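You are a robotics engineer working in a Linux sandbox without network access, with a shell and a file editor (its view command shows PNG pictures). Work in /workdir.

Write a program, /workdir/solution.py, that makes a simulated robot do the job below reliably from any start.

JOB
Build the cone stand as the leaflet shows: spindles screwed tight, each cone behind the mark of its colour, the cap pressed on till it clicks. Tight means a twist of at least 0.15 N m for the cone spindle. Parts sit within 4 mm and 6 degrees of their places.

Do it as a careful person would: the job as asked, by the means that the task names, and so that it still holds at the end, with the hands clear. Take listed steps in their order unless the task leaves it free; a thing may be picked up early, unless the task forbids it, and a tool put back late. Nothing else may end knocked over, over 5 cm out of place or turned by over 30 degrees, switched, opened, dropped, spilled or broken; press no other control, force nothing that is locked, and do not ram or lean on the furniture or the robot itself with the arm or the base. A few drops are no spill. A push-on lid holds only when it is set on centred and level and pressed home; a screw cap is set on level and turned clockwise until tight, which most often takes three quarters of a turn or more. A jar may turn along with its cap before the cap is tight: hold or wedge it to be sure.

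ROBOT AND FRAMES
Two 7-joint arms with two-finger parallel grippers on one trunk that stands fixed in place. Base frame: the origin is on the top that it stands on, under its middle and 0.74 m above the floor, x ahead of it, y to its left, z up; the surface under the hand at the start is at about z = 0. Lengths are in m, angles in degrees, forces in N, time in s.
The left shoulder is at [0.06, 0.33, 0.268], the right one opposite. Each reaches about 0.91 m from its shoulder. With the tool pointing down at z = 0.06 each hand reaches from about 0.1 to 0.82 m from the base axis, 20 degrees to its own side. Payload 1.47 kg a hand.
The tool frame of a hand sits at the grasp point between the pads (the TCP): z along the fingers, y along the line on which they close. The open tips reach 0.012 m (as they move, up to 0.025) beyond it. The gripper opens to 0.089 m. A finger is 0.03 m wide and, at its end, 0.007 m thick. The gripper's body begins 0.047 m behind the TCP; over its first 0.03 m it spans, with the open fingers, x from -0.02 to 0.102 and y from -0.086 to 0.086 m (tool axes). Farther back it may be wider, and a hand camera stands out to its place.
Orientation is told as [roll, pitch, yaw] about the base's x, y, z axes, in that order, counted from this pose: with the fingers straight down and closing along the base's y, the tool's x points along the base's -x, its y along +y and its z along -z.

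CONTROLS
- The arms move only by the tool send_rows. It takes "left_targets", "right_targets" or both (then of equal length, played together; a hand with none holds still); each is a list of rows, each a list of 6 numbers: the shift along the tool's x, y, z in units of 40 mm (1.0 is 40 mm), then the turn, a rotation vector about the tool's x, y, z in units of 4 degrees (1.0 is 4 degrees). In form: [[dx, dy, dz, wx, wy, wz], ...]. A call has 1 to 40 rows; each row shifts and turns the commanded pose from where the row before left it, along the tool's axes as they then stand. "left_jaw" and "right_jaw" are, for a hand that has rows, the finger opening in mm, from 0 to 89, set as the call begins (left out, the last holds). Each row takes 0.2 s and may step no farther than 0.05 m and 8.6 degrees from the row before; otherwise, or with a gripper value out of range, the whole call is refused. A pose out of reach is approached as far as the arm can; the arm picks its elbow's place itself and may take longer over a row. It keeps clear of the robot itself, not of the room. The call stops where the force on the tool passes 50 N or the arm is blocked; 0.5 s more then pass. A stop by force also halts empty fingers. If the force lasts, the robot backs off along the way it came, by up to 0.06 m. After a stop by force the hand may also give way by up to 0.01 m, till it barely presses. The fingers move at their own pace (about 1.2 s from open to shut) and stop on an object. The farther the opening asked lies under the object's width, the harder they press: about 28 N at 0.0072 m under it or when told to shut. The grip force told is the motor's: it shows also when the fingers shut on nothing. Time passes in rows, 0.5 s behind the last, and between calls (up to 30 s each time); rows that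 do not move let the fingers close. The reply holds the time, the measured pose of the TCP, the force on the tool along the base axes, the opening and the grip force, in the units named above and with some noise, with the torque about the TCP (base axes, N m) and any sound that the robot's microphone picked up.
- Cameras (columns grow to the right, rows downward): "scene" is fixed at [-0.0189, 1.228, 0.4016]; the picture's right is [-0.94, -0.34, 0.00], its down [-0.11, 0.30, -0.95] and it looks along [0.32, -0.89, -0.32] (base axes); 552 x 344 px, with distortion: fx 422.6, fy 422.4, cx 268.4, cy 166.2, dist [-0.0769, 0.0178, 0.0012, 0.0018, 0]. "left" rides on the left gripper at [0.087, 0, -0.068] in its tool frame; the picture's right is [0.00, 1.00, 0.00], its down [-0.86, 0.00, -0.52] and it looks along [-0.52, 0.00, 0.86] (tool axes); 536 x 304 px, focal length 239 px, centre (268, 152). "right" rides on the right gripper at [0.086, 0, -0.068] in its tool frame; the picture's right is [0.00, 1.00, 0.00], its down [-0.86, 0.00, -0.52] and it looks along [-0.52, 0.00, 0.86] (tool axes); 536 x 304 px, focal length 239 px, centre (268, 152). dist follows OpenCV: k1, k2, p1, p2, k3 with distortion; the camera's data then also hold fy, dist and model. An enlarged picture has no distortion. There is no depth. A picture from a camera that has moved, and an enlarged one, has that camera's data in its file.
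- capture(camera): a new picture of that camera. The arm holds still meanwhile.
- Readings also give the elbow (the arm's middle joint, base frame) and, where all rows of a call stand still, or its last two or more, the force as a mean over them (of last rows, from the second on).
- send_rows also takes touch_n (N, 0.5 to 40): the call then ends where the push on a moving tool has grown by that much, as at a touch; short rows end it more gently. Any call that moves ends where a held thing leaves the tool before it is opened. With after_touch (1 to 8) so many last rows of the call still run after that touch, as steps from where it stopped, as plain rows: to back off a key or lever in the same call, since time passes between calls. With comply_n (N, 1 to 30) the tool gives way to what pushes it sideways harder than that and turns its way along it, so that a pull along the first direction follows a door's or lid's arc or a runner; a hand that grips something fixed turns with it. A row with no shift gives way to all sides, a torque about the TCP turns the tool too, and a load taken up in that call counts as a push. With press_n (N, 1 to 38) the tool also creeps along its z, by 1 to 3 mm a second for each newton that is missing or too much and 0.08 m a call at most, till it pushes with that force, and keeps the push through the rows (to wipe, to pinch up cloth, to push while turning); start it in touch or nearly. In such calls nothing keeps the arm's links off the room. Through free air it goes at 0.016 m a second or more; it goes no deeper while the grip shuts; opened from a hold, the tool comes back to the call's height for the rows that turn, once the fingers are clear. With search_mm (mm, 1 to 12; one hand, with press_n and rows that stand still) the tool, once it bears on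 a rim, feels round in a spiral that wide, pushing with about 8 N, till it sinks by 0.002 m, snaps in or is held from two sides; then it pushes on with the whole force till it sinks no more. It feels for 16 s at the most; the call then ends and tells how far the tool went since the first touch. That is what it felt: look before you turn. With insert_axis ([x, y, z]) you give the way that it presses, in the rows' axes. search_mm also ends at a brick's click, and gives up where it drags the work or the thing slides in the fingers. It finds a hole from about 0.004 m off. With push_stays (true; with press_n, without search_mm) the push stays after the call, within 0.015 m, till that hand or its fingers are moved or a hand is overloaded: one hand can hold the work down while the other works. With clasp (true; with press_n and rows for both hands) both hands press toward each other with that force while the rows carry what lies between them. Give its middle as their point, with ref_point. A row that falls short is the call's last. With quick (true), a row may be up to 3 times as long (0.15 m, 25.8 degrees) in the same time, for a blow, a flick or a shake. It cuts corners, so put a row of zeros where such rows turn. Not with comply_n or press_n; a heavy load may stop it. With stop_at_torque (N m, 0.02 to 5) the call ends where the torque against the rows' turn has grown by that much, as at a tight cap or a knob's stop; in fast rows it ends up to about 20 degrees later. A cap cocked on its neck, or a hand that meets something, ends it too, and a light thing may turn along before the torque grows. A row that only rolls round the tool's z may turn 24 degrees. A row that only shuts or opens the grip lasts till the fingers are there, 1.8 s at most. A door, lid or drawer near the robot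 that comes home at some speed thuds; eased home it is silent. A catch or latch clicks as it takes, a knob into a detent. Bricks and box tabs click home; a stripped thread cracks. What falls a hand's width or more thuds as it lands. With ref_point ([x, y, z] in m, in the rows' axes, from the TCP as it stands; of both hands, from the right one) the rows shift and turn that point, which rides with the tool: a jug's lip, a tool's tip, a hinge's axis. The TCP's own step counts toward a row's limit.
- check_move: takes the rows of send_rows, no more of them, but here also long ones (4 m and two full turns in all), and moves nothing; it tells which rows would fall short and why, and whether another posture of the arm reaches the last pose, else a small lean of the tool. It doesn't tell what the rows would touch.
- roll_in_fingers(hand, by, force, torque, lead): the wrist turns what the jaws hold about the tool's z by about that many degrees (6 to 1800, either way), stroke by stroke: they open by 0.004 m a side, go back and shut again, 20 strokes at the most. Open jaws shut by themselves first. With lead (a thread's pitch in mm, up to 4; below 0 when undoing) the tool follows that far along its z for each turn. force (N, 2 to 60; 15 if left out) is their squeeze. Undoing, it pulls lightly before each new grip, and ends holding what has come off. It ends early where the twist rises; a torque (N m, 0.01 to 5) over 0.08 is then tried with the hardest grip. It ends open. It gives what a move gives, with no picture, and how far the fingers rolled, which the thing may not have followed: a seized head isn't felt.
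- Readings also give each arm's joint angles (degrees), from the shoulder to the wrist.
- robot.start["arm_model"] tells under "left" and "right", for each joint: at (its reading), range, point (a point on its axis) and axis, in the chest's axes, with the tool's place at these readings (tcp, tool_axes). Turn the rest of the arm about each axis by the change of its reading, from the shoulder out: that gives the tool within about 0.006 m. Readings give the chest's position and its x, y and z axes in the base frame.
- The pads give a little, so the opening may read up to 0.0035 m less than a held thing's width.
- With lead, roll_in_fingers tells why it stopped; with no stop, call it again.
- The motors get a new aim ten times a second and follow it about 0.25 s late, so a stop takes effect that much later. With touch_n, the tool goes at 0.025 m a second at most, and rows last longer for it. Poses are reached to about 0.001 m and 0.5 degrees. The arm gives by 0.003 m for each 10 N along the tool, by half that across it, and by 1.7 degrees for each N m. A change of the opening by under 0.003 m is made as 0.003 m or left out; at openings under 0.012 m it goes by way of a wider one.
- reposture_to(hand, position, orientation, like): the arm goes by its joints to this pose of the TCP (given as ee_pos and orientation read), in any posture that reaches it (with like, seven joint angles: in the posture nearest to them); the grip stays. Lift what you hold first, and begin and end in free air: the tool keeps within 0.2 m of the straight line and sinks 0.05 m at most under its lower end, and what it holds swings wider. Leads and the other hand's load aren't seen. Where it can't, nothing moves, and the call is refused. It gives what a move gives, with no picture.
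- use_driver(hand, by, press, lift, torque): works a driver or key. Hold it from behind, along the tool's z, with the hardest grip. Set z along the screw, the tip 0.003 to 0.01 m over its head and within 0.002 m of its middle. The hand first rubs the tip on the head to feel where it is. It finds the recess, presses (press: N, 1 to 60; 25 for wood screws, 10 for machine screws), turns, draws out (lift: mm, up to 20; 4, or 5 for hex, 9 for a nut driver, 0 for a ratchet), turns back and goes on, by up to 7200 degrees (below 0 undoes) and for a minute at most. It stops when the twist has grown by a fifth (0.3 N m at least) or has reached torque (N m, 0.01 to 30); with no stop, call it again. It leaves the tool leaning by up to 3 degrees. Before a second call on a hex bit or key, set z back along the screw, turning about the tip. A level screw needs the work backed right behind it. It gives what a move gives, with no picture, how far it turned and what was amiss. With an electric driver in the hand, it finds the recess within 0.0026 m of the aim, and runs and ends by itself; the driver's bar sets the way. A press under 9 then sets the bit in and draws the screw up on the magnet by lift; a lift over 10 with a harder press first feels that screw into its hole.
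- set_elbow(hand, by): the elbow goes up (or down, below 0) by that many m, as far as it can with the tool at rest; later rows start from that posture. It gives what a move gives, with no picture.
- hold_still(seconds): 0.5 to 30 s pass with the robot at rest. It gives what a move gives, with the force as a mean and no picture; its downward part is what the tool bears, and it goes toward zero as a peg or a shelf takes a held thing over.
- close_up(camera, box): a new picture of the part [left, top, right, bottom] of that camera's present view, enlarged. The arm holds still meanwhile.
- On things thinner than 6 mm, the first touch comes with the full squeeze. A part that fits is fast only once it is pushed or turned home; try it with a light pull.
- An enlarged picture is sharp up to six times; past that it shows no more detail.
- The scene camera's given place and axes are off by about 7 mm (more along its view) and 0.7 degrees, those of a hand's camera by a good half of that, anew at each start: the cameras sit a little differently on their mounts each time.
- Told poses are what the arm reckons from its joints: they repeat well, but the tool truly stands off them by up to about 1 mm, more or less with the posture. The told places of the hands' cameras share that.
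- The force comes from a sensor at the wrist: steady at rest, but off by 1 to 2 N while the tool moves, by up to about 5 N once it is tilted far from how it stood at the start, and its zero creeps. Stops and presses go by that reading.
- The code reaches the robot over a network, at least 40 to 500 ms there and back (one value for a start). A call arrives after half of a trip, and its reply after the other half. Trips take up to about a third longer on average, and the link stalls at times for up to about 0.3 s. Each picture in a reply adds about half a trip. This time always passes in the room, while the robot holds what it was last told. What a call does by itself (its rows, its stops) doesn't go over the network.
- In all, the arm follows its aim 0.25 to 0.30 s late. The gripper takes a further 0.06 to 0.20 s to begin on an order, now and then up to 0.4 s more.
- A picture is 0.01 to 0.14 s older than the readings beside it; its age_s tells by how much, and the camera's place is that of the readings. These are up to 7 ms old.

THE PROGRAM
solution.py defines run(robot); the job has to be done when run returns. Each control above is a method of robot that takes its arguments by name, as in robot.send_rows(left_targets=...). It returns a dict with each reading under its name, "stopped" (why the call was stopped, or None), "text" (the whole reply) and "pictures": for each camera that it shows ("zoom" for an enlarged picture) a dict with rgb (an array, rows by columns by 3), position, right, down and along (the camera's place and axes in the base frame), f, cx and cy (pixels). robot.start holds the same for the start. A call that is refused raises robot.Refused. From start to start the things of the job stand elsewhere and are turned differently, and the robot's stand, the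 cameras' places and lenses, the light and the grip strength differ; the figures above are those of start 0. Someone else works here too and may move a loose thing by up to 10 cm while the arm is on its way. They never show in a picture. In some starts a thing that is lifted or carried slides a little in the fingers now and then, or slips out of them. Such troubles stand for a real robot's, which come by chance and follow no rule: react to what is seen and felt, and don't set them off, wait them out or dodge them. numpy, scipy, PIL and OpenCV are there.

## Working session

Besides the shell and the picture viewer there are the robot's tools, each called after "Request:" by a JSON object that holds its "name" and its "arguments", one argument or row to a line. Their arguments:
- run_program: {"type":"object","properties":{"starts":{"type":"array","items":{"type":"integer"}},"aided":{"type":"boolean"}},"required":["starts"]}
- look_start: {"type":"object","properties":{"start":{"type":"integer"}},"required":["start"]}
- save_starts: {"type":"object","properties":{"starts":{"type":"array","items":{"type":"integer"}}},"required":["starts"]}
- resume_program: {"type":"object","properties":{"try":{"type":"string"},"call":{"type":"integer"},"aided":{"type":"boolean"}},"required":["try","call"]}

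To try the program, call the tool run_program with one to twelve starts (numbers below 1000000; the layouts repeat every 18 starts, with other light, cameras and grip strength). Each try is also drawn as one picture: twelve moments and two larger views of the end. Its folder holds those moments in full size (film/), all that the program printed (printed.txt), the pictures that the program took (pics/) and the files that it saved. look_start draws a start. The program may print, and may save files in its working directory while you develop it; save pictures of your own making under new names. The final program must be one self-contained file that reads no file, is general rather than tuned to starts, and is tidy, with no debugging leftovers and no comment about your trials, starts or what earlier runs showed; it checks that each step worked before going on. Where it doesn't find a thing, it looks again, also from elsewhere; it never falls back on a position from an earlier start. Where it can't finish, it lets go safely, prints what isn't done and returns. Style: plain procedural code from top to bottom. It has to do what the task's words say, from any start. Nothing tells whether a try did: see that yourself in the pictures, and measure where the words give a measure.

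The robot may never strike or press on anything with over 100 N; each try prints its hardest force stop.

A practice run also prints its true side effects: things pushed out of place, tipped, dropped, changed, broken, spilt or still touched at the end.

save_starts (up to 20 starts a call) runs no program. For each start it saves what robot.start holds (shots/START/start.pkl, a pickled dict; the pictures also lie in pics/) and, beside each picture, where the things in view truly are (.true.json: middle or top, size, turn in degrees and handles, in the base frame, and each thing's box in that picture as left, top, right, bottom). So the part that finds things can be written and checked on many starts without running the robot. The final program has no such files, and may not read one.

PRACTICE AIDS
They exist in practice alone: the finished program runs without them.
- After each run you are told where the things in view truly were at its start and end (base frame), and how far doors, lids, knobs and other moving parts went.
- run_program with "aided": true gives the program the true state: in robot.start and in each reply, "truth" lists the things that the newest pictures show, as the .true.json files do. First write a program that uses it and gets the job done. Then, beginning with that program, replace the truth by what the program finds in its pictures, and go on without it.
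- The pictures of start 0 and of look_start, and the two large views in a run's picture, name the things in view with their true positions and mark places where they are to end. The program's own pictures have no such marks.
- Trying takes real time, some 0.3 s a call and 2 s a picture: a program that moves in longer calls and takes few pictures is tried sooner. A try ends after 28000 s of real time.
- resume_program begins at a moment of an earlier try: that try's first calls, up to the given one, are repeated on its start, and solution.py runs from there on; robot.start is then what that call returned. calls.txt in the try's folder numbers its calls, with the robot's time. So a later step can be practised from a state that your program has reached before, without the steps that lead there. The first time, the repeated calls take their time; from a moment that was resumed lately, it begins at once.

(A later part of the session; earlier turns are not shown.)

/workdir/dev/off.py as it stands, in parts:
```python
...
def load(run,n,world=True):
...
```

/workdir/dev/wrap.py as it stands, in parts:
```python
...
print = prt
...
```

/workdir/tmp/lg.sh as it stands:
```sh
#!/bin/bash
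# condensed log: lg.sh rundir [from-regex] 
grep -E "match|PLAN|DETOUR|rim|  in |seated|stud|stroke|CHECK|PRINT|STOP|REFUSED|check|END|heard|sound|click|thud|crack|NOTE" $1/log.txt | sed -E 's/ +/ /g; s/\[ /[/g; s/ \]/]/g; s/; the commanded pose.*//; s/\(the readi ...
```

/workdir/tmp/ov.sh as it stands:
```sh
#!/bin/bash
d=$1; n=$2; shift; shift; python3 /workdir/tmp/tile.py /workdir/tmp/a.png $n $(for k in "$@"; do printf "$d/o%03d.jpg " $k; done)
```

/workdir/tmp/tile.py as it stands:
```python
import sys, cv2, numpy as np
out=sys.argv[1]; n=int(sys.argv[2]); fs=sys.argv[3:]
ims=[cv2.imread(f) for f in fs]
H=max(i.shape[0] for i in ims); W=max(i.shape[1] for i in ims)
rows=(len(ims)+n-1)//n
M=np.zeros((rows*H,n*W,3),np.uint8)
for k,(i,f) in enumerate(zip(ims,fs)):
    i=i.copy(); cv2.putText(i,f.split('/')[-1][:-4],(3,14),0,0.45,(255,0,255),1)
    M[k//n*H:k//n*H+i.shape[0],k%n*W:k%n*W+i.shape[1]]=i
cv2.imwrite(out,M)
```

View /workdir/runs/019_start67/film.png

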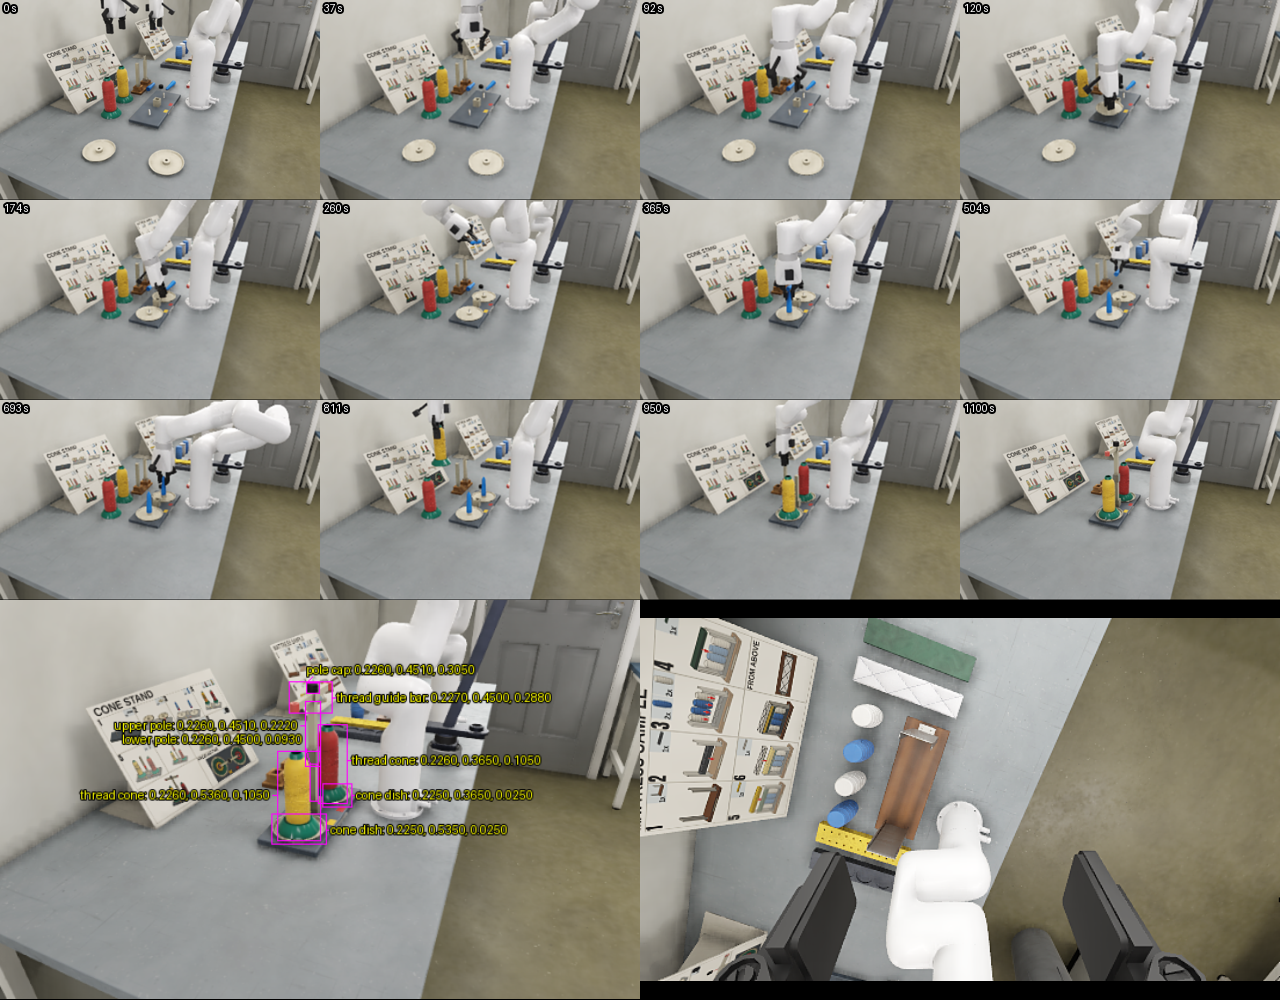

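```bash
cd /workdir; W=170 tmp/lg.sh runs/019_start67 | grep -vE "^ match.*sup (0\.[89]|1\.0)" | head -120; python3 - <<'EOF'
import json,glob
kit={'cone dish','thread cone','lower pole','upper pole','thread guide bar','cone spindle','pole cap','leaflet','cone stand base'}
for s in range(18):
    names={}
    for f in glob.glob(f'/workdir/shots/{s}/pics/*.true.json'):
        d=json.load(open(f))
        items=d if isinstance(d,list) else d.get('things',d)
        for t in items:
            n=t['name']
            if n not in kit: names[n]=t.get('middle') or t.get('top')
    print(s,names)
EOF
```

```text
CHECKPOINT 44 surveyed real 151
PLAN pick dish left tilt 0 cost 0.0 at [62.2 762. 0.] lean 0 [-90. 3. 0. 134. -0. 43. -2.]
 rim [-0.3 0.1] sunk 6.1 [0. -0.1 -0.2]
#69 t128 send_r l {targets: 14, touch_n: 4} p[224.4 535.4 48.2] F[-0.2, -0.5, 0.9] M[-0.01, 0.02, 0.0] g24.4 q[-51 -18 -1 170 0 28 -1] STOP stopped in row 14 (left hand):
 seated dish [224.3 535.4 18.] lean 0.2
CHECKPOINT 72 done dish real 266
PLAN pick dish left tilt -20 cost 0.7 at [300.4 798.4 0.] lean 0 [-63. 42. 1. 74. -1. 84. -0.]
 match o14 v23 dish sup 0.75 n 97 share 0.88 d [0.4 1. 0.] [0. 0. 0.] at [300.3 801. 0.]
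 match o15 v24 dish sup 0.75 n 97 share 0.88 d [-0.3 -0. 0.2] [0.1 -0.2 -0.] at [224.3 365.1 87.2]
 rim [0.4 -0.2] sunk 5.5 [0.2 0.2 -0.3]
 seated dish [225.1 364.7 17.9] lean 0.1
CHECKPOINT 101 done dish real 367
PLAN pick spindle left tilt -105 cost 1.2 at [241.2 163.9 13.3] lean 94 [45. -34. 0. 166. -11. 55. -45.]
DETOUR to [245.6 67.4 13.3] lean 94 cost 5.9 [41. -10. 12. 158. -16. 34. -70.]
#122 t221 send_r l {targets: 12, touch_n: 2} p[275.1 95.3 29.1] F[0.3, 0.0, 0.5] M[-0.03, 0.02, 0.02] g21.6 q[38 -2 13 158 -25 26 -63] STOP stopped in row 11 (left hand):
 seated spindle [245.3 67.3 13.3] lean 93.8
PLAN pick spindle left tilt -65 cost 2.8 at [246.5 65.9 13.3] lean 94 [-81. 30. 102. 149. -4. 49. -108.]
 match o28 v37 spindle sup 0.74 n 65 share 0.58 d [-0.1 -0.2 -0.1] [0. 0.3 0.] at [224.8 534.9 89.]
 match o29 v37 spindle sup 0.72 n 67 share 0.61 d [-0.2 0.1 -0.4] [0.2 3.1 -0.3] at [226.4 536.8 89.1]
 match o30 v37 spindle sup 0.54 n 70 share 0.62 d [1.1 0.2 -0.8] [0.3 2.6 -0.4] at [226.7 537.2 88.1]
#152 t276 send_r l {targets: 13, touch_n: 3} p[237.7 549.8 93.8] F[0.3, 0.6, 0.1] M[0.0, -0.05, 0.04] g20.8 q[-53 32 3 109 -1 104 0] STOP stopped in row 13 (left hand): t
 rim [-0.2 0.] sunk 4.8 [0.3 0.6 0.1]
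#153 t277 send_r l {targets: 5, touch_n: 3} p[237.7 549.8 93.8] F[-0.1, 0.3, 0.1] M[0.0, -0.03, 0.04] g20.8 q[-53 32 3 109 -1 104 0] STOP stopped in row 4 (left hand): th
 seated spindle [224.9 534.7 39.6] lean 0.3
CHECKPOINT 156 before tighten real 589
 match o33 v40 base sup 0.76 n 131 share 0.78 d [-0.2 -0.1 0.] [0. 0. 0.1] at [224.8 449.9 0.]
 stroke -110
 stroke 110
#212 t413 send_r l {targets: 17, stop_at_torque: 0.1} p[224.9 535.3 116.6] F[-0.1, -0.2, 0.3] M[0.03, 0.0, -0.11] g18.4 q[-38 -34 -15 166 -11 47 -67] STOP stopped in row 
NOTE twist 0.23 rest 0.0
PRINT The spindle is tight at 0.23 N m.
CHECKPOINT 233 done spindle real 941
PLAN shove spindle cost 5.4 [332.4 315.7 31.] [336.7 191.8 31.] lean 28 [30. -43. -3. 178. -43. 45. -33.]
NOTE found spindle [344.2 180.2 13.3] lean 94
PLAN pick spindle left tilt -55 cost 3.5 at [344.2 180.2 13.3] lean 94 [98. 35. -52. 112. 4. 78. 140.]
 match o39 v48 spindle sup 0.74 n 61 share 0.55 d [-0.5 -0.1 -0.1] [-0. 0.1 0.1] at [225.5 365.4 89.7]
 match o42 v49 base sup 0.55 n 13 share 0.04 d [-0.9 -0.2 0.] [0. 0. -0.] at [225. 450.7 0.]
#271 t523 send_r l {targets: 13, touch_n: 3} p[238.8 380.5 102.6] F[-0.2, 0.0, 0.7] M[0.07, -0.08, 0.03] g20.0 q[-36 9 2 140 13 89 9] STOP stopped in row 7 (left hand): t
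 rim [0.1 0.1] sunk -0.4 [-0.2 0. 0.7]
#273 t527 send_r l {targets: 10, touch_n: 3} p[237.8 380. 102.7] F[-0.1, -0.1, 0.7] M[0.07, -0.06, 0.02] g20.0 q[-36 9 2 140 13 89 9] STOP stopped in row 5 (left hand): t
 rim [-0.8 -0.4] sunk -0.5 [-0.1 -0.1 0.7]
#275 t530 send_r l {targets: 10, touch_n: 3} p[239.6 380.7 102.5] F[-0.6, 0.2, 0.8] M[0.06, -0.09, 0.07] g20.0 q[-36 10 2 140 14 89 9] STOP stopped in row 6 (left hand): 
 rim [0.6 0.1] sunk -0.4 [-0.6 0.2 0.8]
#277 t533 send_r l {targets: 10, touch_n: 3} p[238.9 379.3 103.] F[-0.4, 0.1, 0.7] M[0.05, -0.08, 0.06] g20.0 q[-36 9 2 140 14 89 9] STOP stopped in row 5 (left hand): th
 rim [0.3 -1.] sunk -0.7 [-0.4 0.1 0.7]
#279 t536 send_r l {targets: 10, touch_n: 3} p[238.8 382.2 102.8] F[-0.4, 0.0, 0.3] M[0.03, -0.04, 0.05] g20.0 q[-36 9 2 140 13 89 8] STOP stopped in row 5 (left hand): t
 rim [0.1 1.8] sunk -0.6 [-0.4 0. 0.3]
#281 t540 send_r l {targets: 10, touch_n: 3} p[240.1 381.4 102.6] F[-0.2, 0.2, 0.6] M[0.04, -0.06, 0.04] g20.0 q[-36 10 2 140 14 89 9] STOP stopped in row 6 (left hand): 
 rim [1.1 0.8] sunk -0.5 [-0.2 0.2 0.6]
#283 t543 send_r l {targets: 10, touch_n: 3} p[238.2 381.1 102.9] F[-0.1, 0.0, 0.4] M[0.03, -0.05, 0.04] g20.0 q[-36 9 2 140 13 88 9] STOP stopped in row 5 (left hand): t
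 rim [-0.6 1.2] sunk -0.6 [-0.1 0. 0.4]
#285 t546 send_r l {targets: 10, touch_n: 3} p[238.1 378.7 102.6] F[-0.4, 0.5, 0.5] M[0.0, -0.04, 0.08] g20.0 q[-36 9 2 141 14 89 9] STOP stopped in row 5 (left hand): th
 rim [-0.6 -1.7] sunk -0.4 [-0.4 0.5 0.5]
#287 t550 send_r l {targets: 10, touch_n: 3} p[236.7 379.2 102.7] F[-0.5, 0.3, 0.4] M[0.01, -0.07, 0.09] g20.0 q[-36 9 2 140 14 89 9] STOP stopped in row 5 (left hand): t
 rim [-2.3 -1.4] sunk -0.6 [-0.5 0.3 0.4]
#289 t553 send_r l {targets: 10, touch_n: 3} p[237.8 380.6 102.8] F[-0.7, 0.3, 0.7] M[0.04, -0.07, 0.08] g20.0 q[-36 9 2 140 13 89 8] STOP stopped in row 6 (left hand): t
 rim [-0.8 0.2] sunk -0.6 [-0.7 0.3 0.7]
#291 t556 send_r l {targets: 10, touch_n: 3} p[237.6 379.4 102.8] F[-0.1, 0.2, 0.7] M[0.05, -0.04, 0.03] g20.0 q[-36 9 2 140 14 89 9] STOP stopped in row 6 (left hand): t
 rim [-1. -1.] sunk -0.6 [-0.1 0.2 0.7]
#293 t560 send_r l {targets: 10, touch_n: 3} p[240.1 382.6 101.7] F[0.1, 0.1, -0.4] M[0.07, -0.08, 0.04] g20.0 q[-36 10 2 140 13 89 8] STOP stopped in row 7 (left hand): 
 rim [1.4 2.2] sunk 0.5 [0.1 0.1 -0.4]
#295 t563 send_r l {targets: 9, touch_n: 3} p[240.1 380.1 102.6] F[-0.1, 0.0, 0.3] M[0.04, -0.05, 0.03] g20.0 q[-36 10 2 140 14 89 9] STOP stopped in row 5 (left hand): t
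 rim [1.2 -0.6] sunk -0.5 [-0.1 0. 0.3]
#297 t566 send_r l {targets: 10, touch_n: 3} p[238.7 380.8 102.7] F[0.0, 0.1, 0.4] M[0.04, -0.01, 0.02] g20.0 q[-35 9 2 140 13 89 9] STOP stopped in row 6 (left hand): th
 rim [0. 0.4] sunk -0.5 [0. 0.1 0.4]
#299 t569 send_r l {targets: 10, touch_n: 3} p[236.8 380. 102.7] F[-0.1, 0.4, 0.4] M[0.02, -0.05, 0.06] g20.0 q[-35 9 2 141 13 89 8] STOP stopped in row 5 (left hand): th
 rim [-1.9 -0.4] sunk -0.5 [-0.1 0.4 0.4]
#301 t573 send_r l {targets: 10, touch_n: 3} p[241.2 381.7 102.4] F[-0.2, 0.4, 0.7] M[0.03, -0.05, 0.07] g20.0 q[-36 9 1 140 14 89 9] STOP stopped in row 6 (left hand): t
 rim [2.7 1.3] sunk -0.1 [-0.2 0.4 0.7]
#303 t576 send_r l {targets: 10, touch_n: 3} p[240.5 380.6 102.7] F[0.1, 0.2, 0.5] M[0.07, -0.05, 0.03] g20.0 q[-35 9 2 140 13 89 9] STOP stopped in row 6 (left hand): th
 rim [1.2 0.6] sunk -0.5 [0.1 0.2 0.5]
#305 t579 send_r l {targets: 10, touch_n: 3} p[237.3 378.6 102.8] F[-0.2, 0.1, 0.4] M[0.03, -0.04, 0.05] g20.0 q[-35 8 1 141 14 88 9] STOP stopped in row 5 (left hand): t
 rim [-1.2 -1.9] sunk -0.6 [-0.2 0.1 0.4]
#307 t582 send_r l {targets: 10, touch_n: 3} p[239.2 382. 102.6] F[-0.2, 0.1, 0.6] M[0.05, -0.06, 0.04] g20.0 q[-35 9 1 140 13 89 8] STOP stopped in row 5 (left hand): th
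 rim [0.5 1.6] sunk -0.4 [-0.2 0.1 0.6]
#309 t586 send_r l {targets: 10, touch_n: 3} p[240.8 381.6 102.5] F[0.1, 0.5, 0.5] M[0.03, -0.05, 0.05] g20.0 q[-35 10 1 140 13 89 9] STOP stopped in row 6 (left hand): t
 rim [1.7 1.1] sunk -0.4 [0.1 0.5 0.5]
#311 t589 send_r l {targets: 10, touch_n: 3} p[237. 381.2 102.6] F[0.1, 0.2, 0.5] M[0.03, -0.03, 0.03] g20.0 q[-35 9 1 140 13 89 8] STOP stopped in row 5 (left hand): the
 rim [-1.6 0.9] sunk -0.3 [0.1 0.2 0.5]
#313 t592 send_r l {targets: 10, touch_n: 3} p[239. 378.4 102.7] F[0.0, 0.2, 0.6] M[0.02, -0.02, 0.03] g20.0 q[-35 9 1 140 14 89 9] STOP stopped in row 6 (left hand): the
 rim [0.1 -2.2] sunk -0.6 [0. 0.2 0.6]
#315 t596 send_r l {targets: 10, touch_n: 3} p[240.9 380.2 102.7] F[-0.1, 0.0, 0.5] M[0.05, -0.05, 0.04] g20.0 q[-35 9 1 140 14 89 9] STOP stopped in row 5 (left hand): t
 rim [2.3 -0.1] sunk -0.4 [-0.1 0. 0.5]
#317 t599 send_r l {targets: 10, touch_n: 3} p[240.2 378.8 102.7] F[0.1, 0.1, 0.5] M[0.06, -0.04, 0.01] g20.0 q[-35 9 1 140 14 89 9] STOP stopped in row 5 (left hand): th
 rim [1.3 -1.6] sunk -0.6 [0.1 0.1 0.5]
#319 t602 send_r l {targets: 10, touch_n: 3} p[237.5 379.9 102.7] F[0.2, 0.3, 0.6] M[0.04, -0.03, 0.03] g20.0 q[-35 9 1 140 14 89 9] STOP stopped in row 5 (left hand): th
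 rim [-1.3 -0.6] sunk -0.6 [0.2 0.3 0.6]
#321 t605 send_r l {targets: 10, touch_n: 3} p[239.2 379.3 102.6] F[-0.1, -0.1, 0.7] M[0.04, -0.03, 0.02] g20.0 q[-35 9 1 140 14 88 9] STOP stopped in row 6 (left hand): 
 rim [0.8 -0.8] sunk -0.3 [-0.1 -0.1 0.7]
#323 t608 send_r l {targets: 10, touch_n: 3} p[238.4 379.5 102.8] F[-0.2, 0.4, 1.0] M[0.09, -0.05, 0.02] g20.0 q[-35 9 1 140 14 89 9] STOP stopped in row 5 (left hand): t
 rim [-0.5 -0.8] sunk -0.6 [-0.2 0.4 1.]
#325 t612 send_r l {targets: 10, touch_n: 3} p[236.5 378.5 102.6] F[-0.2, 0.0, 0.7] M[0.07, -0.06, 0.04] g20.0 q[-35 9 1 141 14 89 9] STOP stopped in row 5 (left hand): t
 rim [-2.2 -2.] sunk -0.4 [-0.2 0. 0.7]
#327 t615 send_r l {targets: 10, touch_n: 3} p[237.6 376.9 102.8] F[-0.3, 0.1, 0.7] M[0.04, -0.05, 0.05] g20.0 q[-34 9 1 141 14 89 9] STOP stopped in row 5 (left hand): t
 rim [-1.2 -3.4] sunk -0.6 [-0.3 0.1 0.7]
#329 t618 send_r l {targets: 10, touch_n: 3} p[239.3 383.3 102.3] F[0.2, 0.2, 0.8] M[0.06, -0.06, 0.03] g19.6 q[-35 10 1 140 13 89 8] STOP stopped in row 6 (left hand): t
 rim [0.5 3.] sunk -0.1 [0.2 0.2 0.8]
#331 t622 send_r l {targets: 10, touch_n: 3} p[239.9 382. 98.4] F[-1.2, 0.0, 0.4] M[0.04, -0.02, 0.02] g19.6 q[-35 10 1 140 13 88 8] STOP stopped in row 9 (left hand): th
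 rim [1. 1.6] sunk 3.7 [-1.2 0. 0.4]
#332 t624 send_r l {targets: 5, touch_n: 3} p[240. 382. 98.4] F[-0.7, 0.2, 0.6] M[-0.01, 0.0, 0.03] g19.6 q[-35 10 1 140 13 88 8] STOP stopped in row 4 (left hand): the f
 seated spindle [226.5 366.4 40.7] lean 0.1
CHECKPOINT 335 before tighten real 1320
 stroke -110
 stroke 110
#391 t762 send_r l {targets: 17, stop_at_torque: 0.1} p[225.5 366. 119.5] F[-0.6, -0.4, 1.6] M[0.03, 0.04, -0.08] g18.0 q[37 -96 -53 176 -53 98 -71] STOP stopped in row 1
NOTE twist 0.21 rest 0.01
PRINT The spindle is tight at 0.21 N m.
CHECKPOINT 412 done spindle real 1665
PLAN pick yellow cone left tilt 0 cost 0.0 at [415.9 424.7 0.] lean 0 [-14. -19. -1. 136. -0. 63. 2.]
 match o47 v55 yellow cone sup 0.75 n 178 share 0.84 d [0.2 0.1 0.] [0. 0. 0.] at [416.3 424.6 0.]
 match o48 v56 yellow cone sup 0.70 n 139 share 0.66 d [-0.2 0.2 0.] [0. 0. 0.] at [416.1 424.8 0.]
 rim [-0.7 0.1] sunk 6.3 [-0.2 0. -0.9]
#438 t836 send_r l {targets: 2, touch_n: 4} p[225.7 535.8 165.1] F[-0.8, -0.4, 1.0] M[0.02, -0.08, 0.02] g49.2 q[-52 -39 1 161 1 58 -2] STOP stopped in row 2 (left hand):
 seated yellow cone [225.4 535.9 20.9] lean 0.3
CHECKPOINT 441 done yellow cone real 1766
PLAN pick red cone left tilt 0 cost 0.1 at [400.6 566.2 0.] lean 0 [-35. -10. 1. 128. 0. 62. -12.]
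 match o53 v62 red cone sup 0.72 n 179 share 0.84 d [-0.3 0.3 0.] [0. 0. -0.] at [400. 567.2 0.]
 match o54 v63 red cone sup 0.66 n 139 share 0.66 d [0.1 -0.2 0.] [0. 0. -0.] at [400.1 567. 0.]
 rim [0. 0.3] sunk 5.5 [-0.1 -0.1 -1.]
#464 t886 send_r l {targets: 3, touch_n: 4} p[226.2 365.1 165.2] F[-0.7, -0.3, 0.9] M[0.04, 0.0, 0.01] g52.0 q[-11 -70 -1 174 -1 76 -1] STOP stopped in row 3 (left hand):
0 {'base foam': None, 'latex layer': None}
1 {'base foam': None, 'latex layer': None, 'pocket spring': None}
2 {'base foam': None, 'latex layer': None, 'pocket spring': None}
3 {'base foam': None, 'latex layer': None, 'pocket spring': None}
4 {'base foam': None, 'latex layer': None, 'pocket spring': None}
5 {'base foam': None}
6 {'base foam': None, 'latex layer': None, 'pocket spring': None}
7 {'base foam': None, 'latex layer': None, 'pocket spring': None}
8 {'base foam': None, 'latex layer': None, 'pocket spring': None}
9 {'base foam': None, 'latex layer': None}
10 {'base foam': None}
11 {'base foam': None}
12 {'base foam': None, 'latex layer': None, 'pocket spring': None}
13 {'base foam': None, 'latex layer': None}
14 {'base foam': None, 'latex layer': None}
15 {'base foam': None, 'latex layer': None}
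16 {'base foam': None, 'latex layer': None, 'pocket spring': None}
17 {'base foam': None, 'latex layer': None}
```

```bash
cd /workdir; W=150 tmp/lg.sh runs/019_start67 | grep -vE "^ match.*sup (0\.[789]|1\.0)" | sed -n '/done red cone/,$p' | cut -c1-150 | head -60; python3 - <<'EOF'
import json,glob
kit={'cone dish','thread cone','lower pole','upper pole','thread guide bar','cone spindle','pole cap','leaflet','cone stand base'}
for s in range(18):
    names={}
    for f in glob.glob(f'/workdir/shots/{s}/pics/*.true.json'):
        d=json.load(open(f))
        items=d if isinstance(d,list) else d.get('things',d)
        for t in items:
            n=t['name']
            if n not in kit and n=='base foam': names[n]={k:v for k,v in t.items() if k not in('name','box')}
    print(s,names)
EOF
```

```text
CHECKPOINT 467 done red cone real 1865
PLAN pick lower pole left tilt 0 cost 0.1 at [384.9 325.1 12.] lean 0 [-1. -29. 2. 142. 1. 66. -0.]
 match o63 v71 lower pole sup 0.67 n 75 share 0.60 d [-0.1 -0.1 -0.] [0.3 0.2 -0.] at [223.8 449.4 96.7]
 rim [-0.6 -0.6] sunk 5.7 [-0.1 -0.2 -1.]
#490 t930 send_r l {targets: 18, touch_n: 4} p[225.6 448.8 158.5] F[-0.3, -0.2, 0.6] M[0.0, 0.07, 0.02] g15.9 q[-36 -58 1 171 1 66 54] STOP stopped in
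 seated lower pole [225.2 449.4 19.2] lean 0.3
CHECKPOINT 493 done lower pole real 1943
PLAN pick upper pole left tilt 0 cost 0.1 at [385.2 235.4 12.] lean 0 [17. -26. -1. 141. -0. 65. 15.]
 match o71 v78 upper pole sup 0.69 n 110 share 0.49 d [0.1 -0.3 -0.] [0.2 0.4 -0.] at [226.8 450.1 213.]
 rim [-0.8 -0.] sunk 6.1 [0. 0. -0.9]
 seated upper pole [224.5 450.2 138.4] lean 0.2
CHECKPOINT 520 done upper pole real 2027
PLAN pick bar left tilt 0 cost 0.1 at [157.4 88.2 0.] lean 0 [69. -33. -1. 167. -1. 46. -20.]
NOTE inspect 83 bar sup 0.86 share 0.89 [159. 88.7 0.]
NOTE inspect 84 bar sup 0.91 share 0.75 [159.1 88.4 0.]
 rim [0.1 -0.8] sunk 6.0 [0.1 0.1 -0.3]
 seated bar [226.8 449. 279.8] lean 0.3
CHECKPOINT 552 done bar real 2141
PLAN pick cap left tilt 0 cost 0.3 at [292.1 233.3 0.] lean 0 [23. -35. -1. 169. -1. 47. -2.]
 rim [0.1 -0.3] sunk 5.3 [0. -0.1 0.4]
#583 t1075 send_r l {targets: 1} p[227.4 450. 323.5] F[-0.2, -0.5, 10.0] M[0.06, 0.11, 0.02] g24.4 q[-36 -55 0 143 0 92 54] heard: snap
 seated cap [227.2 450.8 296.4] lean 0.2
CHECKPOINT 589 done cap real 2260
NOTE inspect 95 red cone sup 0.95 share 0.26 [226.1 365.7 20.]
NOTE inspect 96 red cone sup 1.0 share 0.37 [226.5 365. 20.]
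NOTE inspect 97 red cone sup 0.0 share 0.0 [225.5 364.7 20.]
NOTE inspect 95 yellow cone sup 1.0 share 0.49 [226.3 535.6 20.]
NOTE inspect 96 yellow cone sup 0.92 share 0.31 [225.3 535.7 20.]
NOTE inspect 97 yellow cone sup 1.0 share 0.4 [225.2 536.5 20.]
NOTE inspect 95 dish sup 0.73 share 0.52 [225.9 535. 18.]
NOTE inspect 96 dish sup 0.71 share 0.52 [226.8 534.5 18.]
NOTE inspect 97 dish sup 0.57 share 0.5 [224.3 536.3 18.]
NOTE inspect 95 dish sup 0.86 share 0.38 [226.5 365.3 18.]
NOTE inspect 96 dish sup 0.67 share 0.5 [226.6 364.8 18.]
NOTE inspect 97 dish sup 0.0 share 0.12 [225.5 364.7 18.]
NOTE inspect 95 bar sup 0.88 share 0.24 [224.9 450.2 280.]
NOTE inspect 96 bar sup 0.61 share 0.29 [225.1 450.4 280.]
NOTE inspect 97 bar sup 0.86 share 0.18 [226.5 449.7 280.]
NOTE inspect 95 lower pole sup 0.0 share 0.0 [225.3 449.8 18.]
NOTE inspect 96 lower pole sup 0.0 share 0.09 [225.3 449.8 18.]
NOTE inspect 97 lower pole sup 0.0 share 0.07 [225.3 449.8 18.]
NOTE inspect 95 upper pole sup 0.0 share 0.02 [226.1 450. 140.]
NOTE inspect 96 upper pole sup 0.65 share 0.15 [226.6 449.4 140.]
NOTE inspect 97 upper pole sup 0.0 share 0.02 [226.1 450. 140.]
NOTE inspect 95 spindle sup 0.0 share 0.0 [225.5 364.7 32.]
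NOTE inspect 96 spindle sup 0.0 share 0.0 [225.5 364.7 32.]
NOTE inspect 97 spindle sup 0.0 share 0.0 [225.5 364.7 32.]
NOTE inspect 95 spindle sup 0.0 share 0.0 [225.1 534.7 32.]
NOTE inspect 96 spindle sup 0.0 share 0.0 [225.1 534.7 32.]
NOTE inspect 97 spindle sup 0.0 share 0.0 [225.1 534.7 32.]
NOTE inspect 95 cap sup 0.45 share 0.43 [226.1 450.4 296.]
NOTE inspect 96 cap sup 0.0 share 0.0 [226.9 450.6 296.]
NOTE inspect 97 cap sup 0.0 share 0.0 [226.9 450.6 296.]
END real 2285 calls 601 views 98
0 {'base foam': {'centre': [0.29, -0.145, 0.012], 'size': [0.256, 0.056, 0.024], 'yaw': 0.0, 'tilt': 0, 'foot_top_z': [0.0, 0.024]}}
1 {'base foam': {'centre': [0.29, -0.095, 0.012], 'size': [0.256, 0.056, 0.024], 'yaw': 0.0, 'tilt': 0, 'foot_top_z': [0.0, 0.024]}}
2 {'base foam': {'centre': [0.29, -0.095, 0.012], 'size': [0.256, 0.056, 0.024], 'yaw': 0.0, 'tilt': 0, 'foot_top_z': [0.0, 0.024]}}
3 {'base foam': {'centre': [0.29, -0.095, 0.012], 'size': [0.256, 0.056, 0.024], 'yaw': 0.0, 'tilt': 0, 'foot_top_z': [0.0, 0.024]}}
4 {'base foam': {'centre': [0.29, -0.095, 0.012], 'size': [0.256, 0.056, 0.024], 'yaw': 0.0, 'tilt': 0, 'foot_top_z': [0.0, 0.024]}}
5 {'base foam': {'centre': [0.29, -0.145, 0.012], 'size': [0.256, 0.056, 0.024], 'yaw': 0.0, 'tilt': 0, 'foot_top_z': [0.0, 0.024]}}
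6 {'base foam': {'centre': [0.29, -0.095, 0.012], 'size': [0.256, 0.056, 0.024], 'yaw': 0.0, 'tilt': 0, 'foot_top_z': [0.0, 0.024]}}
7 {'base foam': {'centre': [0.29, -0.095, 0.012], 'size': [0.256, 0.056, 0.024], 'yaw': 0.0, 'tilt': 0, 'foot_top_z': [0.0, 0.024]}}
8 {'base foam': {'centre': [0.29, -0.695, 0.012], 'size': [0.256, 0.056, 0.024], 'yaw': 0.0, 'tilt': 0, 'foot_top_z': [0.0, 0.024]}}
9 {'base foam': {'centre': [0.29, -0.145, 0.012], 'size': [0.256, 0.056, 0.024], 'yaw': 0.0, 'tilt': 0, 'foot_top_z': [0.0, 0.024]}}
10 {'base foam': {'centre': [0.696, -0.499, 0.012], 'size': [0.256, 0.056, 0.024], 'yaw': 45.0, 'tilt': 0, 'foot_top_z': [0.0, 0.024]}}
11 {'base foam': {'centre': [0.29, -0.145, 0.012], 'size': [0.256, 0.056, 0.024], 'yaw': 0.0, 'tilt': 0, 'foot_top_z': [0.0, 0.024]}}
12 {'base foam': {'centre': [0.29, -0.095, 0.012], 'size': [0.256, 0.056, 0.024], 'yaw': 0.0, 'tilt': 0, 'foot_top_z': [0.0, 0.024]}}
13 {'base foam': {'centre': [0.29, -0.095, 0.012], 'size': [0.256, 0.056, 0.024], 'yaw': 0.0, 'tilt': 0, 'foot_top_z': [0.0, 0.024]}}
14 {'base foam': {'centre': [0.29, -0.145, 0.012], 'size': [0.256, 0.056, 0.024], 'yaw': 0.0, 'tilt': 0, 'foot_top_z': [0.0, 0.024]}}
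15 {'base foam': {'centre': [0.29, -0.095, 0.012], 'size': [0.256, 0.056, 0.024], 'yaw': 0.0, 'tilt': 0, 'foot_top_z': [0.0, 0.024]}}
16 {'base foam': {'centre': [0.29, -0.095, 0.012], 'size': [0.256, 0.056, 0.024], 'yaw': 0.0, 'tilt': 0, 'foot_top_z': [0.0, 0.024]}}
17 {'base foam': {'centre': [0.29, -0.145, 0.012], 'size': [0.256, 0.056, 0.024], 'yaw': 0.0, 'tilt': 0, 'foot_top_z': [0.0, 0.024]}}
```

```bash
cd /workdir; W=150 tmp/lg.sh runs/019_start46 | grep -vE "^ match.*sup (0\.[789]|1\.0)" | cut -c1-150 | head -100
```

```text
CHECKPOINT 44 surveyed real 139
PLAN pick dish right tilt 0 cost 0.0 at [219.7 199.5 0.] lean 0 [73. 23. -0. 106. 0. 51. -2.]
 rim [0.2 0.] sunk 5.4 [-0.1 0. -0.6]
#72 t118 send_r r {targets: 15, touch_n: 4} p[203.9 -99.5 48.3] F[-0.2, -0.3, 0.1] M[-0.02, -0.04, 0.0] g24.9 q[56 -16 2 169 1 27 2] STOP stopped in r
 seated dish [204.4 -98.8 18.3] lean 0.1
CHECKPOINT 75 done dish real 255
PLAN pick dish right tilt 0 cost 0.2 at [90.7 83.5 0.] lean 0 [45. -1. 40. 138. 1. 42. 3.]
 match o16 v25 base sup 0.68 n 132 share 0.56 d [1.2 -0. 0.] [0. 0. -0.5] at [265.4 -159.5 0.]
 rim [0.7 0.4] sunk 6.1 [-0.2 -0.1 -0.6]
#100 t157 send_r r {targets: 14, touch_n: 4} p[326. -219.4 47.9] F[-0.1, 0.0, -0.2] M[0.0, 0.0, 0.0] g24.1 q[20 -12 3 166 2 26 7] STOP stopped in row 
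 seated dish [326.1 -219.4 18.1] lean 0.1
CHECKPOINT 103 done dish real 346
PLAN pick spindle right tilt -65 cost 2.7 at [432.6 -227.5 13.3] lean 94 [-120. 32. 104. 154. -3. 35. -88.]
#123 reposture_to {'like': [-27, 4, 62, 124, 4, 98, -58]} REFUSED the robot refused: it found no way there; nothing moved
#132 t207 send_r r {targets: 12, touch_n: 3} p[204.4 -79. 98.] F[-0.8, -1.9, -2.1] M[-0.11, -0.02, 0.07] g20.4 q[72 30 3 114 -18 101 -11] STOP stopped
 rim [-0.1 0.] sunk 1.1 [-0.8 -1.9 -2.1]
#134 t210 send_r r {targets: 9, touch_n: 3} p[204.4 -80.1 98.8] F[-0.5, -2.2, -1.3] M[-0.11, -0.01, 0.06] g20.4 q[73 29 3 114 -18 101 -10] STOP stoppe
 rim [0.3 -1.1] sunk 0.3 [-0.5 -2.2 -1.3]
#136 t213 send_r r {targets: 9, touch_n: 3} p[204.2 -78.9 96.7] F[-0.8, -1.9, -2.3] M[-0.12, 0.03, 0.03] g20.4 q[72 30 3 114 -18 100 -10] STOP stopped
 rim [-0.2 0.6] sunk 2.6 [-0.8 -1.9 -2.3]
#137 t215 send_r r {targets: 5, touch_n: 3} p[203.9 -78.6 94.6] F[-1.3, -2.8, -1.6] M[-0.15, 0.0, 0.06] g20.4 q[72 30 3 114 -18 100 -10] STOP stopped 
 seated spindle [205.2 -98.2 39.8] lean 0.3
CHECKPOINT 140 before tighten real 482
 stroke -110
 stroke 110
#201 t348 send_r r {targets: 17, stop_at_torque: 0.1} p[203.5 -98.1 118.] F[-0.2, -1.2, 0.4] M[0.1, -0.02, 0.02] g17.9 q[73 -32 -17 164 -12 47 -93] ST
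NOTE twist 0.26 rest -0.01
PRINT The spindle is tight at 0.26 N m.
CHECKPOINT 215 done spindle real 826
PLAN pick spindle right tilt 90 cost 3.5 at [460.9 -221.2 13.3] lean 94 [2. 8. 4. 126. 3. 48. 46.]
#230 t390 send_r r {targets: 8, touch_n: 15} p[506.1 -260.7 52.] F[-0.7, -0.7, 0.3] M[0.1, -0.1, -0.02] g0.0 q[-23 17 31 130 -10 38 56] STOP stopped i
PRINT Trouble: the spindle slipped out of the fingers.
 match o29 v40 spindle sup 0.00 n 0 share 0.00 d [0. -0. 0.] [0. 0. 0.] at [325.1 -218.7 32.]
 match o30 v41 spindle sup 0.21 n 67 share 1.00 d [1.2 0.7 -2.5] [0. -0. 0.] at [326.5 -219.1 29.5]
 match o31 v42 spindle sup 0.22 n 88 share 0.93 d [0.4 0.1 -3.6] [-0. 0.6 0.] at [325.4 -218.9 28.4]
NOTE found spindle [461. -220.1 13.3] lean 94
PLAN pick spindle right tilt -105 cost 5.2 at [461. -220.1 13.3] lean 94 [13. -4. 6. 144. -16. 35. -106.]
DETOUR to [507.4 -343.9 13.3] lean 94 cost 6.4 [-5. 16. 3. 123. -1. 52. 0.]
#259 t433 send_r r {targets: 4} p[464.8 -223.7 193.9] F[0.0, -0.8, -0.2] M[0.12, 0.0, 0.01] g0.0 q[15 -11 4 137 -12 50 -113] STOP stopped in row 4 (ri
PRINT Trouble: the spindle slipped out of the fingers.
 match o35 v48 spindle sup 0.00 n 0 share 0.00 d [0. -0. 0.] [0. 0. 0.] at [325.1 -218.7 32.]
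 match o36 v49 spindle sup 0.19 n 67 share 1.00 d [1.1 0.5 -2.3] [-0. -0. 0.] at [326.2 -219.1 29.7]
 match o37 v50 spindle sup 0.21 n 86 share 0.91 d [0.4 0.5 -4.1] [-0.2 0.5 0.] at [325.8 -218.6 27.9]
NOTE found spindle [428.3 -163.1 13.3] lean 94
PLAN pick spindle right tilt 90 cost 3.9 at [428.3 -163.1 13.3] lean 94 [20. 0. -5. 137. 5. 45. 69.]
DETOUR to [449.3 -297. 13.3] lean 94 cost 5.4 [-5. 3. 2. 142. 6. 36. 69.]
#289 t478 send_r r {targets: 12, touch_n: 2} p[460.5 -342.8 32.8] F[-0.2, -0.4, 1.0] M[0.03, -0.03, 0.0] g21.6 q[-1 10 -2 142 9 29 66] STOP stopped in
 seated spindle [450. -297.3 13.3] lean 93.8
PLAN pick spindle right tilt -65 cost 2.5 at [450.3 -298.2 13.3] lean 94 [-82. 26. 65. 126. 2. 57. -120.]
#317 t519 send_r r {targets: 13, touch_n: 3} p[343.3 -227.5 93.6] F[-2.2, -2.9, -0.3] M[0.1, 0.06, -0.29] g20.4 q[-3 29 4 116 22 97 16] STOP stopped i
 rim [0.1 -0.7] sunk 4.5 [-2.2 -2.9 -0.3]
#318 t520 send_r r {targets: 5, touch_n: 3} p[343.2 -227.5 93.6] F[-1.8, -2.3, -0.7] M[0.1, 0.02, -0.29] g20.4 q[-3 29 4 116 22 97 16] STOP stopped in
 seated spindle [325.1 -219.4 39.9] lean 0.1
CHECKPOINT 321 before tighten real 1142
 stroke -110
 stroke 110
#377 t640 send_r r {targets: 17, stop_at_torque: 0.1} p[324.7 -218.7 120.2] F[0.3, -1.0, 0.6] M[0.06, -0.05, -0.16] g17.9 q[5 -28 19 162 12 46 69] STO
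NOTE twist 0.24 rest -0.01
PRINT The spindle is tight at 0.24 N m.
CHECKPOINT 388 done spindle real 1425
PLAN pick yellow cone right tilt 0 cost 0.2 at [393.3 -64.2 0.] lean 0 [37. -8. 1. 126. 0. 62. -29.]
 rim [0. -0.5] sunk 5.5 [-0.6 -0.4 -0.9]
#411 t692 send_r r {targets: 40, touch_n: 4} p[206.4 -98.1 164.9] F[-0.2, -0.4, 0.8] M[0.09, -0.02, -0.01] g49.6 q[55 -36 2 159 2 57 1] STOP stopped i
 seated yellow cone [205.9 -98.8 20.6] lean 0.2
CHECKPOINT 414 done yellow cone real 1517
PLAN pick red cone right tilt -10 cost 0.4 at [301. 30.2 0.] lean 0 [57. 4. -1. 110. 1. 75. 3.]
NOTE inspect 77 red cone sup 0.86 share 0.62 [300.5 29.9 0.]
 rim [0.4 0.2] sunk 6.1 [-0.8 -1. -1.2]
#439 t738 send_r r {targets: 3, touch_n: 4} p[327.7 -218.3 164.1] F[-0.8, -1.2, 0.6] M[0.22, -0.09, -0.02] g51.2 q[22 -23 -1 148 1 64 6] STOP stopped 
 seated red cone [325.7 -218.8 20.8] lean 0.2
CHECKPOINT 442 done red cone real 1615
PLAN pick lower pole right tilt 0 cost 0.2 at [466.6 -134. 12.] lean 0 [23. -4. 3. 120. 0. 64. -20.]
 match o66 v84 lower pole sup 0.64 n 113 share 0.90 d [0.1 0.3 -0.] [0.1 0. -0.1] at [467.5 -133.2 12.]
 rim [0.9 -0.9] sunk 6.2 [0.5 -1.4 -0.7]
 seated lower pole [265.3 -158.5 17.9] lean 0.1
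CHECKPOINT 468 done lower pole real 1690
PLAN pick upper pole right tilt 0 cost 0.2 at [530.3 -197.2 12.] lean 0 [3. 4. 13. 112. -1. 64. -27.]
 rim [0.2 0.6] sunk 5.5 [-0.4 -1. -0.4]
 seated upper pole [265.3 -158.3 139.9] lean 0.4
CHECKPOINT 493 done upper pole real 1763
PLAN pick bar right tilt 0 cost 0.3 at [597. -335.3 0.] lean 0 [-1. 20. 1. 110. -0. 49. -56.]
NOTE inspect 97 bar sup 0.85 share 0.86 [595.8 -335.2 0.]
NOTE inspect 98 bar sup 0.82 share 0.73 [595.9 -335.3 0.]
 rim [0.1 0.3] sunk 6.1 [-0.5 -1. 0.]
 seated bar [265.1 -158. 279.7] lean 0.1
 match o85 v101 bar sup 0.67 n 138 share 0.80 d [-0.1 -0.1 0.6] [0.1 0.1 0.2] at [265.1 -158.6 280.5]
CHECKPOINT 523 done bar real 1858
PLAN pick cap right tilt -10 cost 0.4 at [288.3 -384.8 0.] lean 0 [-11. -25. -2. 160. -1. 55. -2.]
 rim [0.5 0.6] sunk 6.0 [-0.4 -1. 0.2]
#552 t895 send_r r {targets: 1} p[269.4 -155.9 326.3] F[-0.9, -1.3, 10.5] M[0.13, -0.03, -0.02] g24.9 q[40 -32 -1 128 0 93 4] heard: snap
 seated cap [268.2 -156.7 296.2] lean 0.3
CHECKPOINT 558 done cap real 1958
NOTE inspect 109 red cone sup 0.97 share 0.47 [326.5 -218.4 20.]
NOTE inspect 110 red cone sup 1.0 share 0.38 [326.8 -218.8 20.]
NOTE inspect 111 red cone sup 0.78 share 0.32 [326. -219.4 20.]
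NOTE inspect 109 yellow cone sup 1.0 share 0.41 [206.8 -98.6 20.]
NOTE inspect 110 yellow cone sup 0.95 share 0.23 [204.4 -98.5 20.]
NOTE inspect 111 yellow cone sup 0.8 share 0.23 [206.7 -99.4 20.]
NOTE inspect 109 dish sup 0.82 share 0.49 [326.8 -218. 18.]
NOTE inspect 110 dish sup 0.79 share 0.5 [326.9 -219.6 18.]
```

```bash
cd /workdir; grep -nE "^#(22[3-9]|23[0-2]|25[0-9]|26[0-1]|27[6-9]|28[0-6]) " runs/019_start46/log.txt | cut -c1-330; grep -E "match o(2[6-8]|3[2-4]|3[89]|4[0-2]) " runs/019_start46/log.txt; tmp/ov.sh runs/019_start46 3 26 27 28 32 33 34 38 39 40
```

```text
226:#225 t383 send_r r {targets: 9, touch_n: 5} p[ 508.6 -263.4   75.9] F[-0.4, -0.7, 0.2] M[0.11, -0.06, -0.01] g37.5 q[-25 14 32 129 -7 42 54]  
228:#227 t387 send_r r {targets: 15, touch_n: 5} p[ 506.6 -261.1   30.8] F[-0.4, -0.8, 0.1] M[0.11, -0.05, -0.01] g37.5 q[-22 21 29 130 -12 35 57]  
230:#229 t388 send_r r {targets: 1, jaw: 0.0} p[ 506.6 -261.2   30.8] F[-0.4, -0.9, 0.3] M[0.12, -0.07, -0.01] g19.9 q[-22 21 29 130 -12 35 57]  
231:#230 t390 send_r r {targets: 8, touch_n: 15} p[ 506.1 -260.7   52. ] F[-0.7, -0.7, 0.3] M[0.1, -0.1, -0.02] g0.0 q[-23 17 31 130 -10 38 56] STOP stopped in row 5 (right hand): the held thing left the tool; the commanded pose is now the measured one stopped in row 5 (right hand): the held thing left the tool; the commanded po
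233:#231 t391 send_r r {targets: 1, jaw: 30.0} p[ 506.1 -260.8   51.9] F[-0.4, -0.6, 0.1] M[0.1, -0.05, -0.02] g30.0 q[-23 17 31 130 -10 38 56]  
234:#232 t393 send_r r {targets: 6} p[ 506.2 -260.9  132. ] F[-0.2, -0.7, 0.1] M[0.1, -0.03, -0.01] g30.0 q[-25  7 33 127 -1 50 50]  
252:#252 t423 send_r r {targets: 9, touch_n: 5} p[ 460.7 -219.6   72.9] F[0.1, -0.9, 0.1] M[0.13, 0.04, 0.01] g38.1 q[ 15  3  3 144 -20  29 -104]  
254:#254 t427 send_r r {targets: 16, touch_n: 5} p[ 466.8 -225.    29.5] F[0.0, -0.2, -0.1] M[0.03, 0.02, 0.01] g38.1 q[ 15 11  1 143 -27 22 -99]  
256:#256 t429 send_r r {targets: 1, jaw: 0.0} p[ 466.7 -225.    29.3] F[0.1, -0.6, 0.1] M[0.09, 0.04, 0.0] g24.1 q[ 15 11  1 144 -27 21 -99]  
257:#257 t431 send_r r {targets: 9, touch_n: 15} p[ 465.9 -224.6   69.7] F[0.1, -0.3, -0.1] M[0.06, 0.04, -0.01] g24.1 q[ 14  4  3 144 -21  28 -104]  
259:#259 t433 send_r r {targets: 4} p[ 464.8 -223.7  193.9] F[0.0, -0.8, -0.2] M[0.12, 0.0, 0.01] g0.0 q[ 15 -11  4 137 -12  50 -113] STOP stopped in row 4 (right hand): the held thing left the tool; the commanded pose is now the measured one heard: thud | stopped in row 4 (right hand): the held thing left the tool; the commande
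261:#260 t434 send_r r {targets: 1, jaw: 30.0} p[ 465.1 -223.6  194.1] F[-0.1, -0.5, 0.2] M[0.09, 0.0, 0.01] g30.0 q[ 15 -11  4 137 -12  50 -113]  
262:#261 t436 send_r r {targets: 6} p[ 464.5 -223.7  274.5] F[0.2, -0.5, 0.2] M[0.09, 0.04, 0.0] g30.0 q[ 16 -16  4 127 -10  63 -116]  
277:#277 t459 send_r r {targets: 9, touch_n: 5} p[ 455.9 -204.2   77.6] F[-0.4, -0.8, 0.4] M[0.12, -0.06, -0.01] g30.0 q[ 16  5  0 138  6 38 68]  
279:#279 t463 send_r r {targets: 15, touch_n: 5} p[ 454.3 -201.1   33.1] F[-0.4, -0.5, 0.5] M[0.07, -0.06, 0.0] g30.0 q[ 17 12  0 140  7 30 68]  
281:#281 t465 send_r r {targets: 1, jaw: 0.0} p[ 454.2 -201.1   33.1] F[-0.1, -0.3, 0.5] M[0.04, -0.03, 0.0] g21.6 q[ 17 12  0 140  7 30 68]  
282:#282 t467 send_r r {targets: 9, touch_n: 15} p[ 454.3 -201.1   73.1] F[-0.2, -0.5, 0.2] M[0.07, -0.03, -0.01] g21.6 q[ 17  6  0 139  6 37 69]  
284:#284 t468 send_r r {targets: 4} p[ 454.8 -201.2  223.3] F[0.0, -0.8, 0.2] M[0.11, -0.01, -0.02] g21.6 q[ 16 -9  0 128  4 63 71]  
285:#285 t470 repost r {like: [-1, -12, -2, 130, 3, 63, 72]} p[ 459.6 -341.8  222.8] F[-0.3, -0.2, 0.0] M[0.04, -0.04, -0.01] g21.6 q[ -1 -12 -2 131  4 62 72]  
286:#286 t473 send_r r {targets: 4} p[ 460.4 -342.4   72.9] F[-0.2, -0.4, 0.1] M[0.06, -0.03, 0.0] g21.6 q[ -1  3 -2 142  6 36 69]  
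   match o26 v37 spindle sup 0.98 n 106 share 1.00 d [-2.1  1.5 -0. ] [0.  0.  0.9] at [ 458.4 -220.2   13.3]
   match o27 v38 spindle sup 0.99 n 105 share 1.00 d [ 0.  -0.2  0. ] [-0.  0. -0.] at [ 458.5 -220.4   13.3]
   match o28 v39 spindle sup 0.95 n 98 share 0.95 d [-0.   0.2  0. ] [-0.  0.  0.] at [ 458.4 -220.2   13.3]
   match o32 v45 spindle sup 0.99 n 108 share 1.00 d [ 1.  -0.2  0. ] [0.  0.  0.1] at [ 461.9 -220.4   13.3]
   match o33 v46 spindle sup 1.00 n 110 share 1.00 d [ 0.1 -0.1  0. ] [ 0.  -0.  -0.1] at [ 462.  -220.5   13.3]
   match o34 v47 spindle sup 0.95 n 111 share 1.00 d [ 0.3 -0.1  0. ] [-0.  0. -0.] at [ 462.3 -220.6   13.3]
   match o38 v53 spindle sup 0.97 n 107 share 1.00 d [ 0.3  0.6 -0. ] [0.  0.  0.4] at [ 428.3 -162.6   13.3]
   match o39 v54 spindle sup 0.97 n 107 share 1.00 d [-0.3 -0.3  0. ] [ 0. -0. -0.] at [ 428.  -162.9   13.3]
   match o40 v55 spindle sup 0.97 n 103 share 1.00 d [0.2 0.3 0. ] [-0.  -0.  -0.1] at [ 428.3 -162.5   13.3]
   match o41 v56 spindle sup 1.00 n 55 share 0.55 d [-0.   0.2  0.2] [-0.   0.7  0.2] at [ 449.9 -297.1   52.6]
   match o42 v57 spindle sup 0.95 n 107 share 1.00 d [ 0.1 -0.9 -0. ] [ 0.   0.  -0.3] at [ 450.3 -298.2   13.3]
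```

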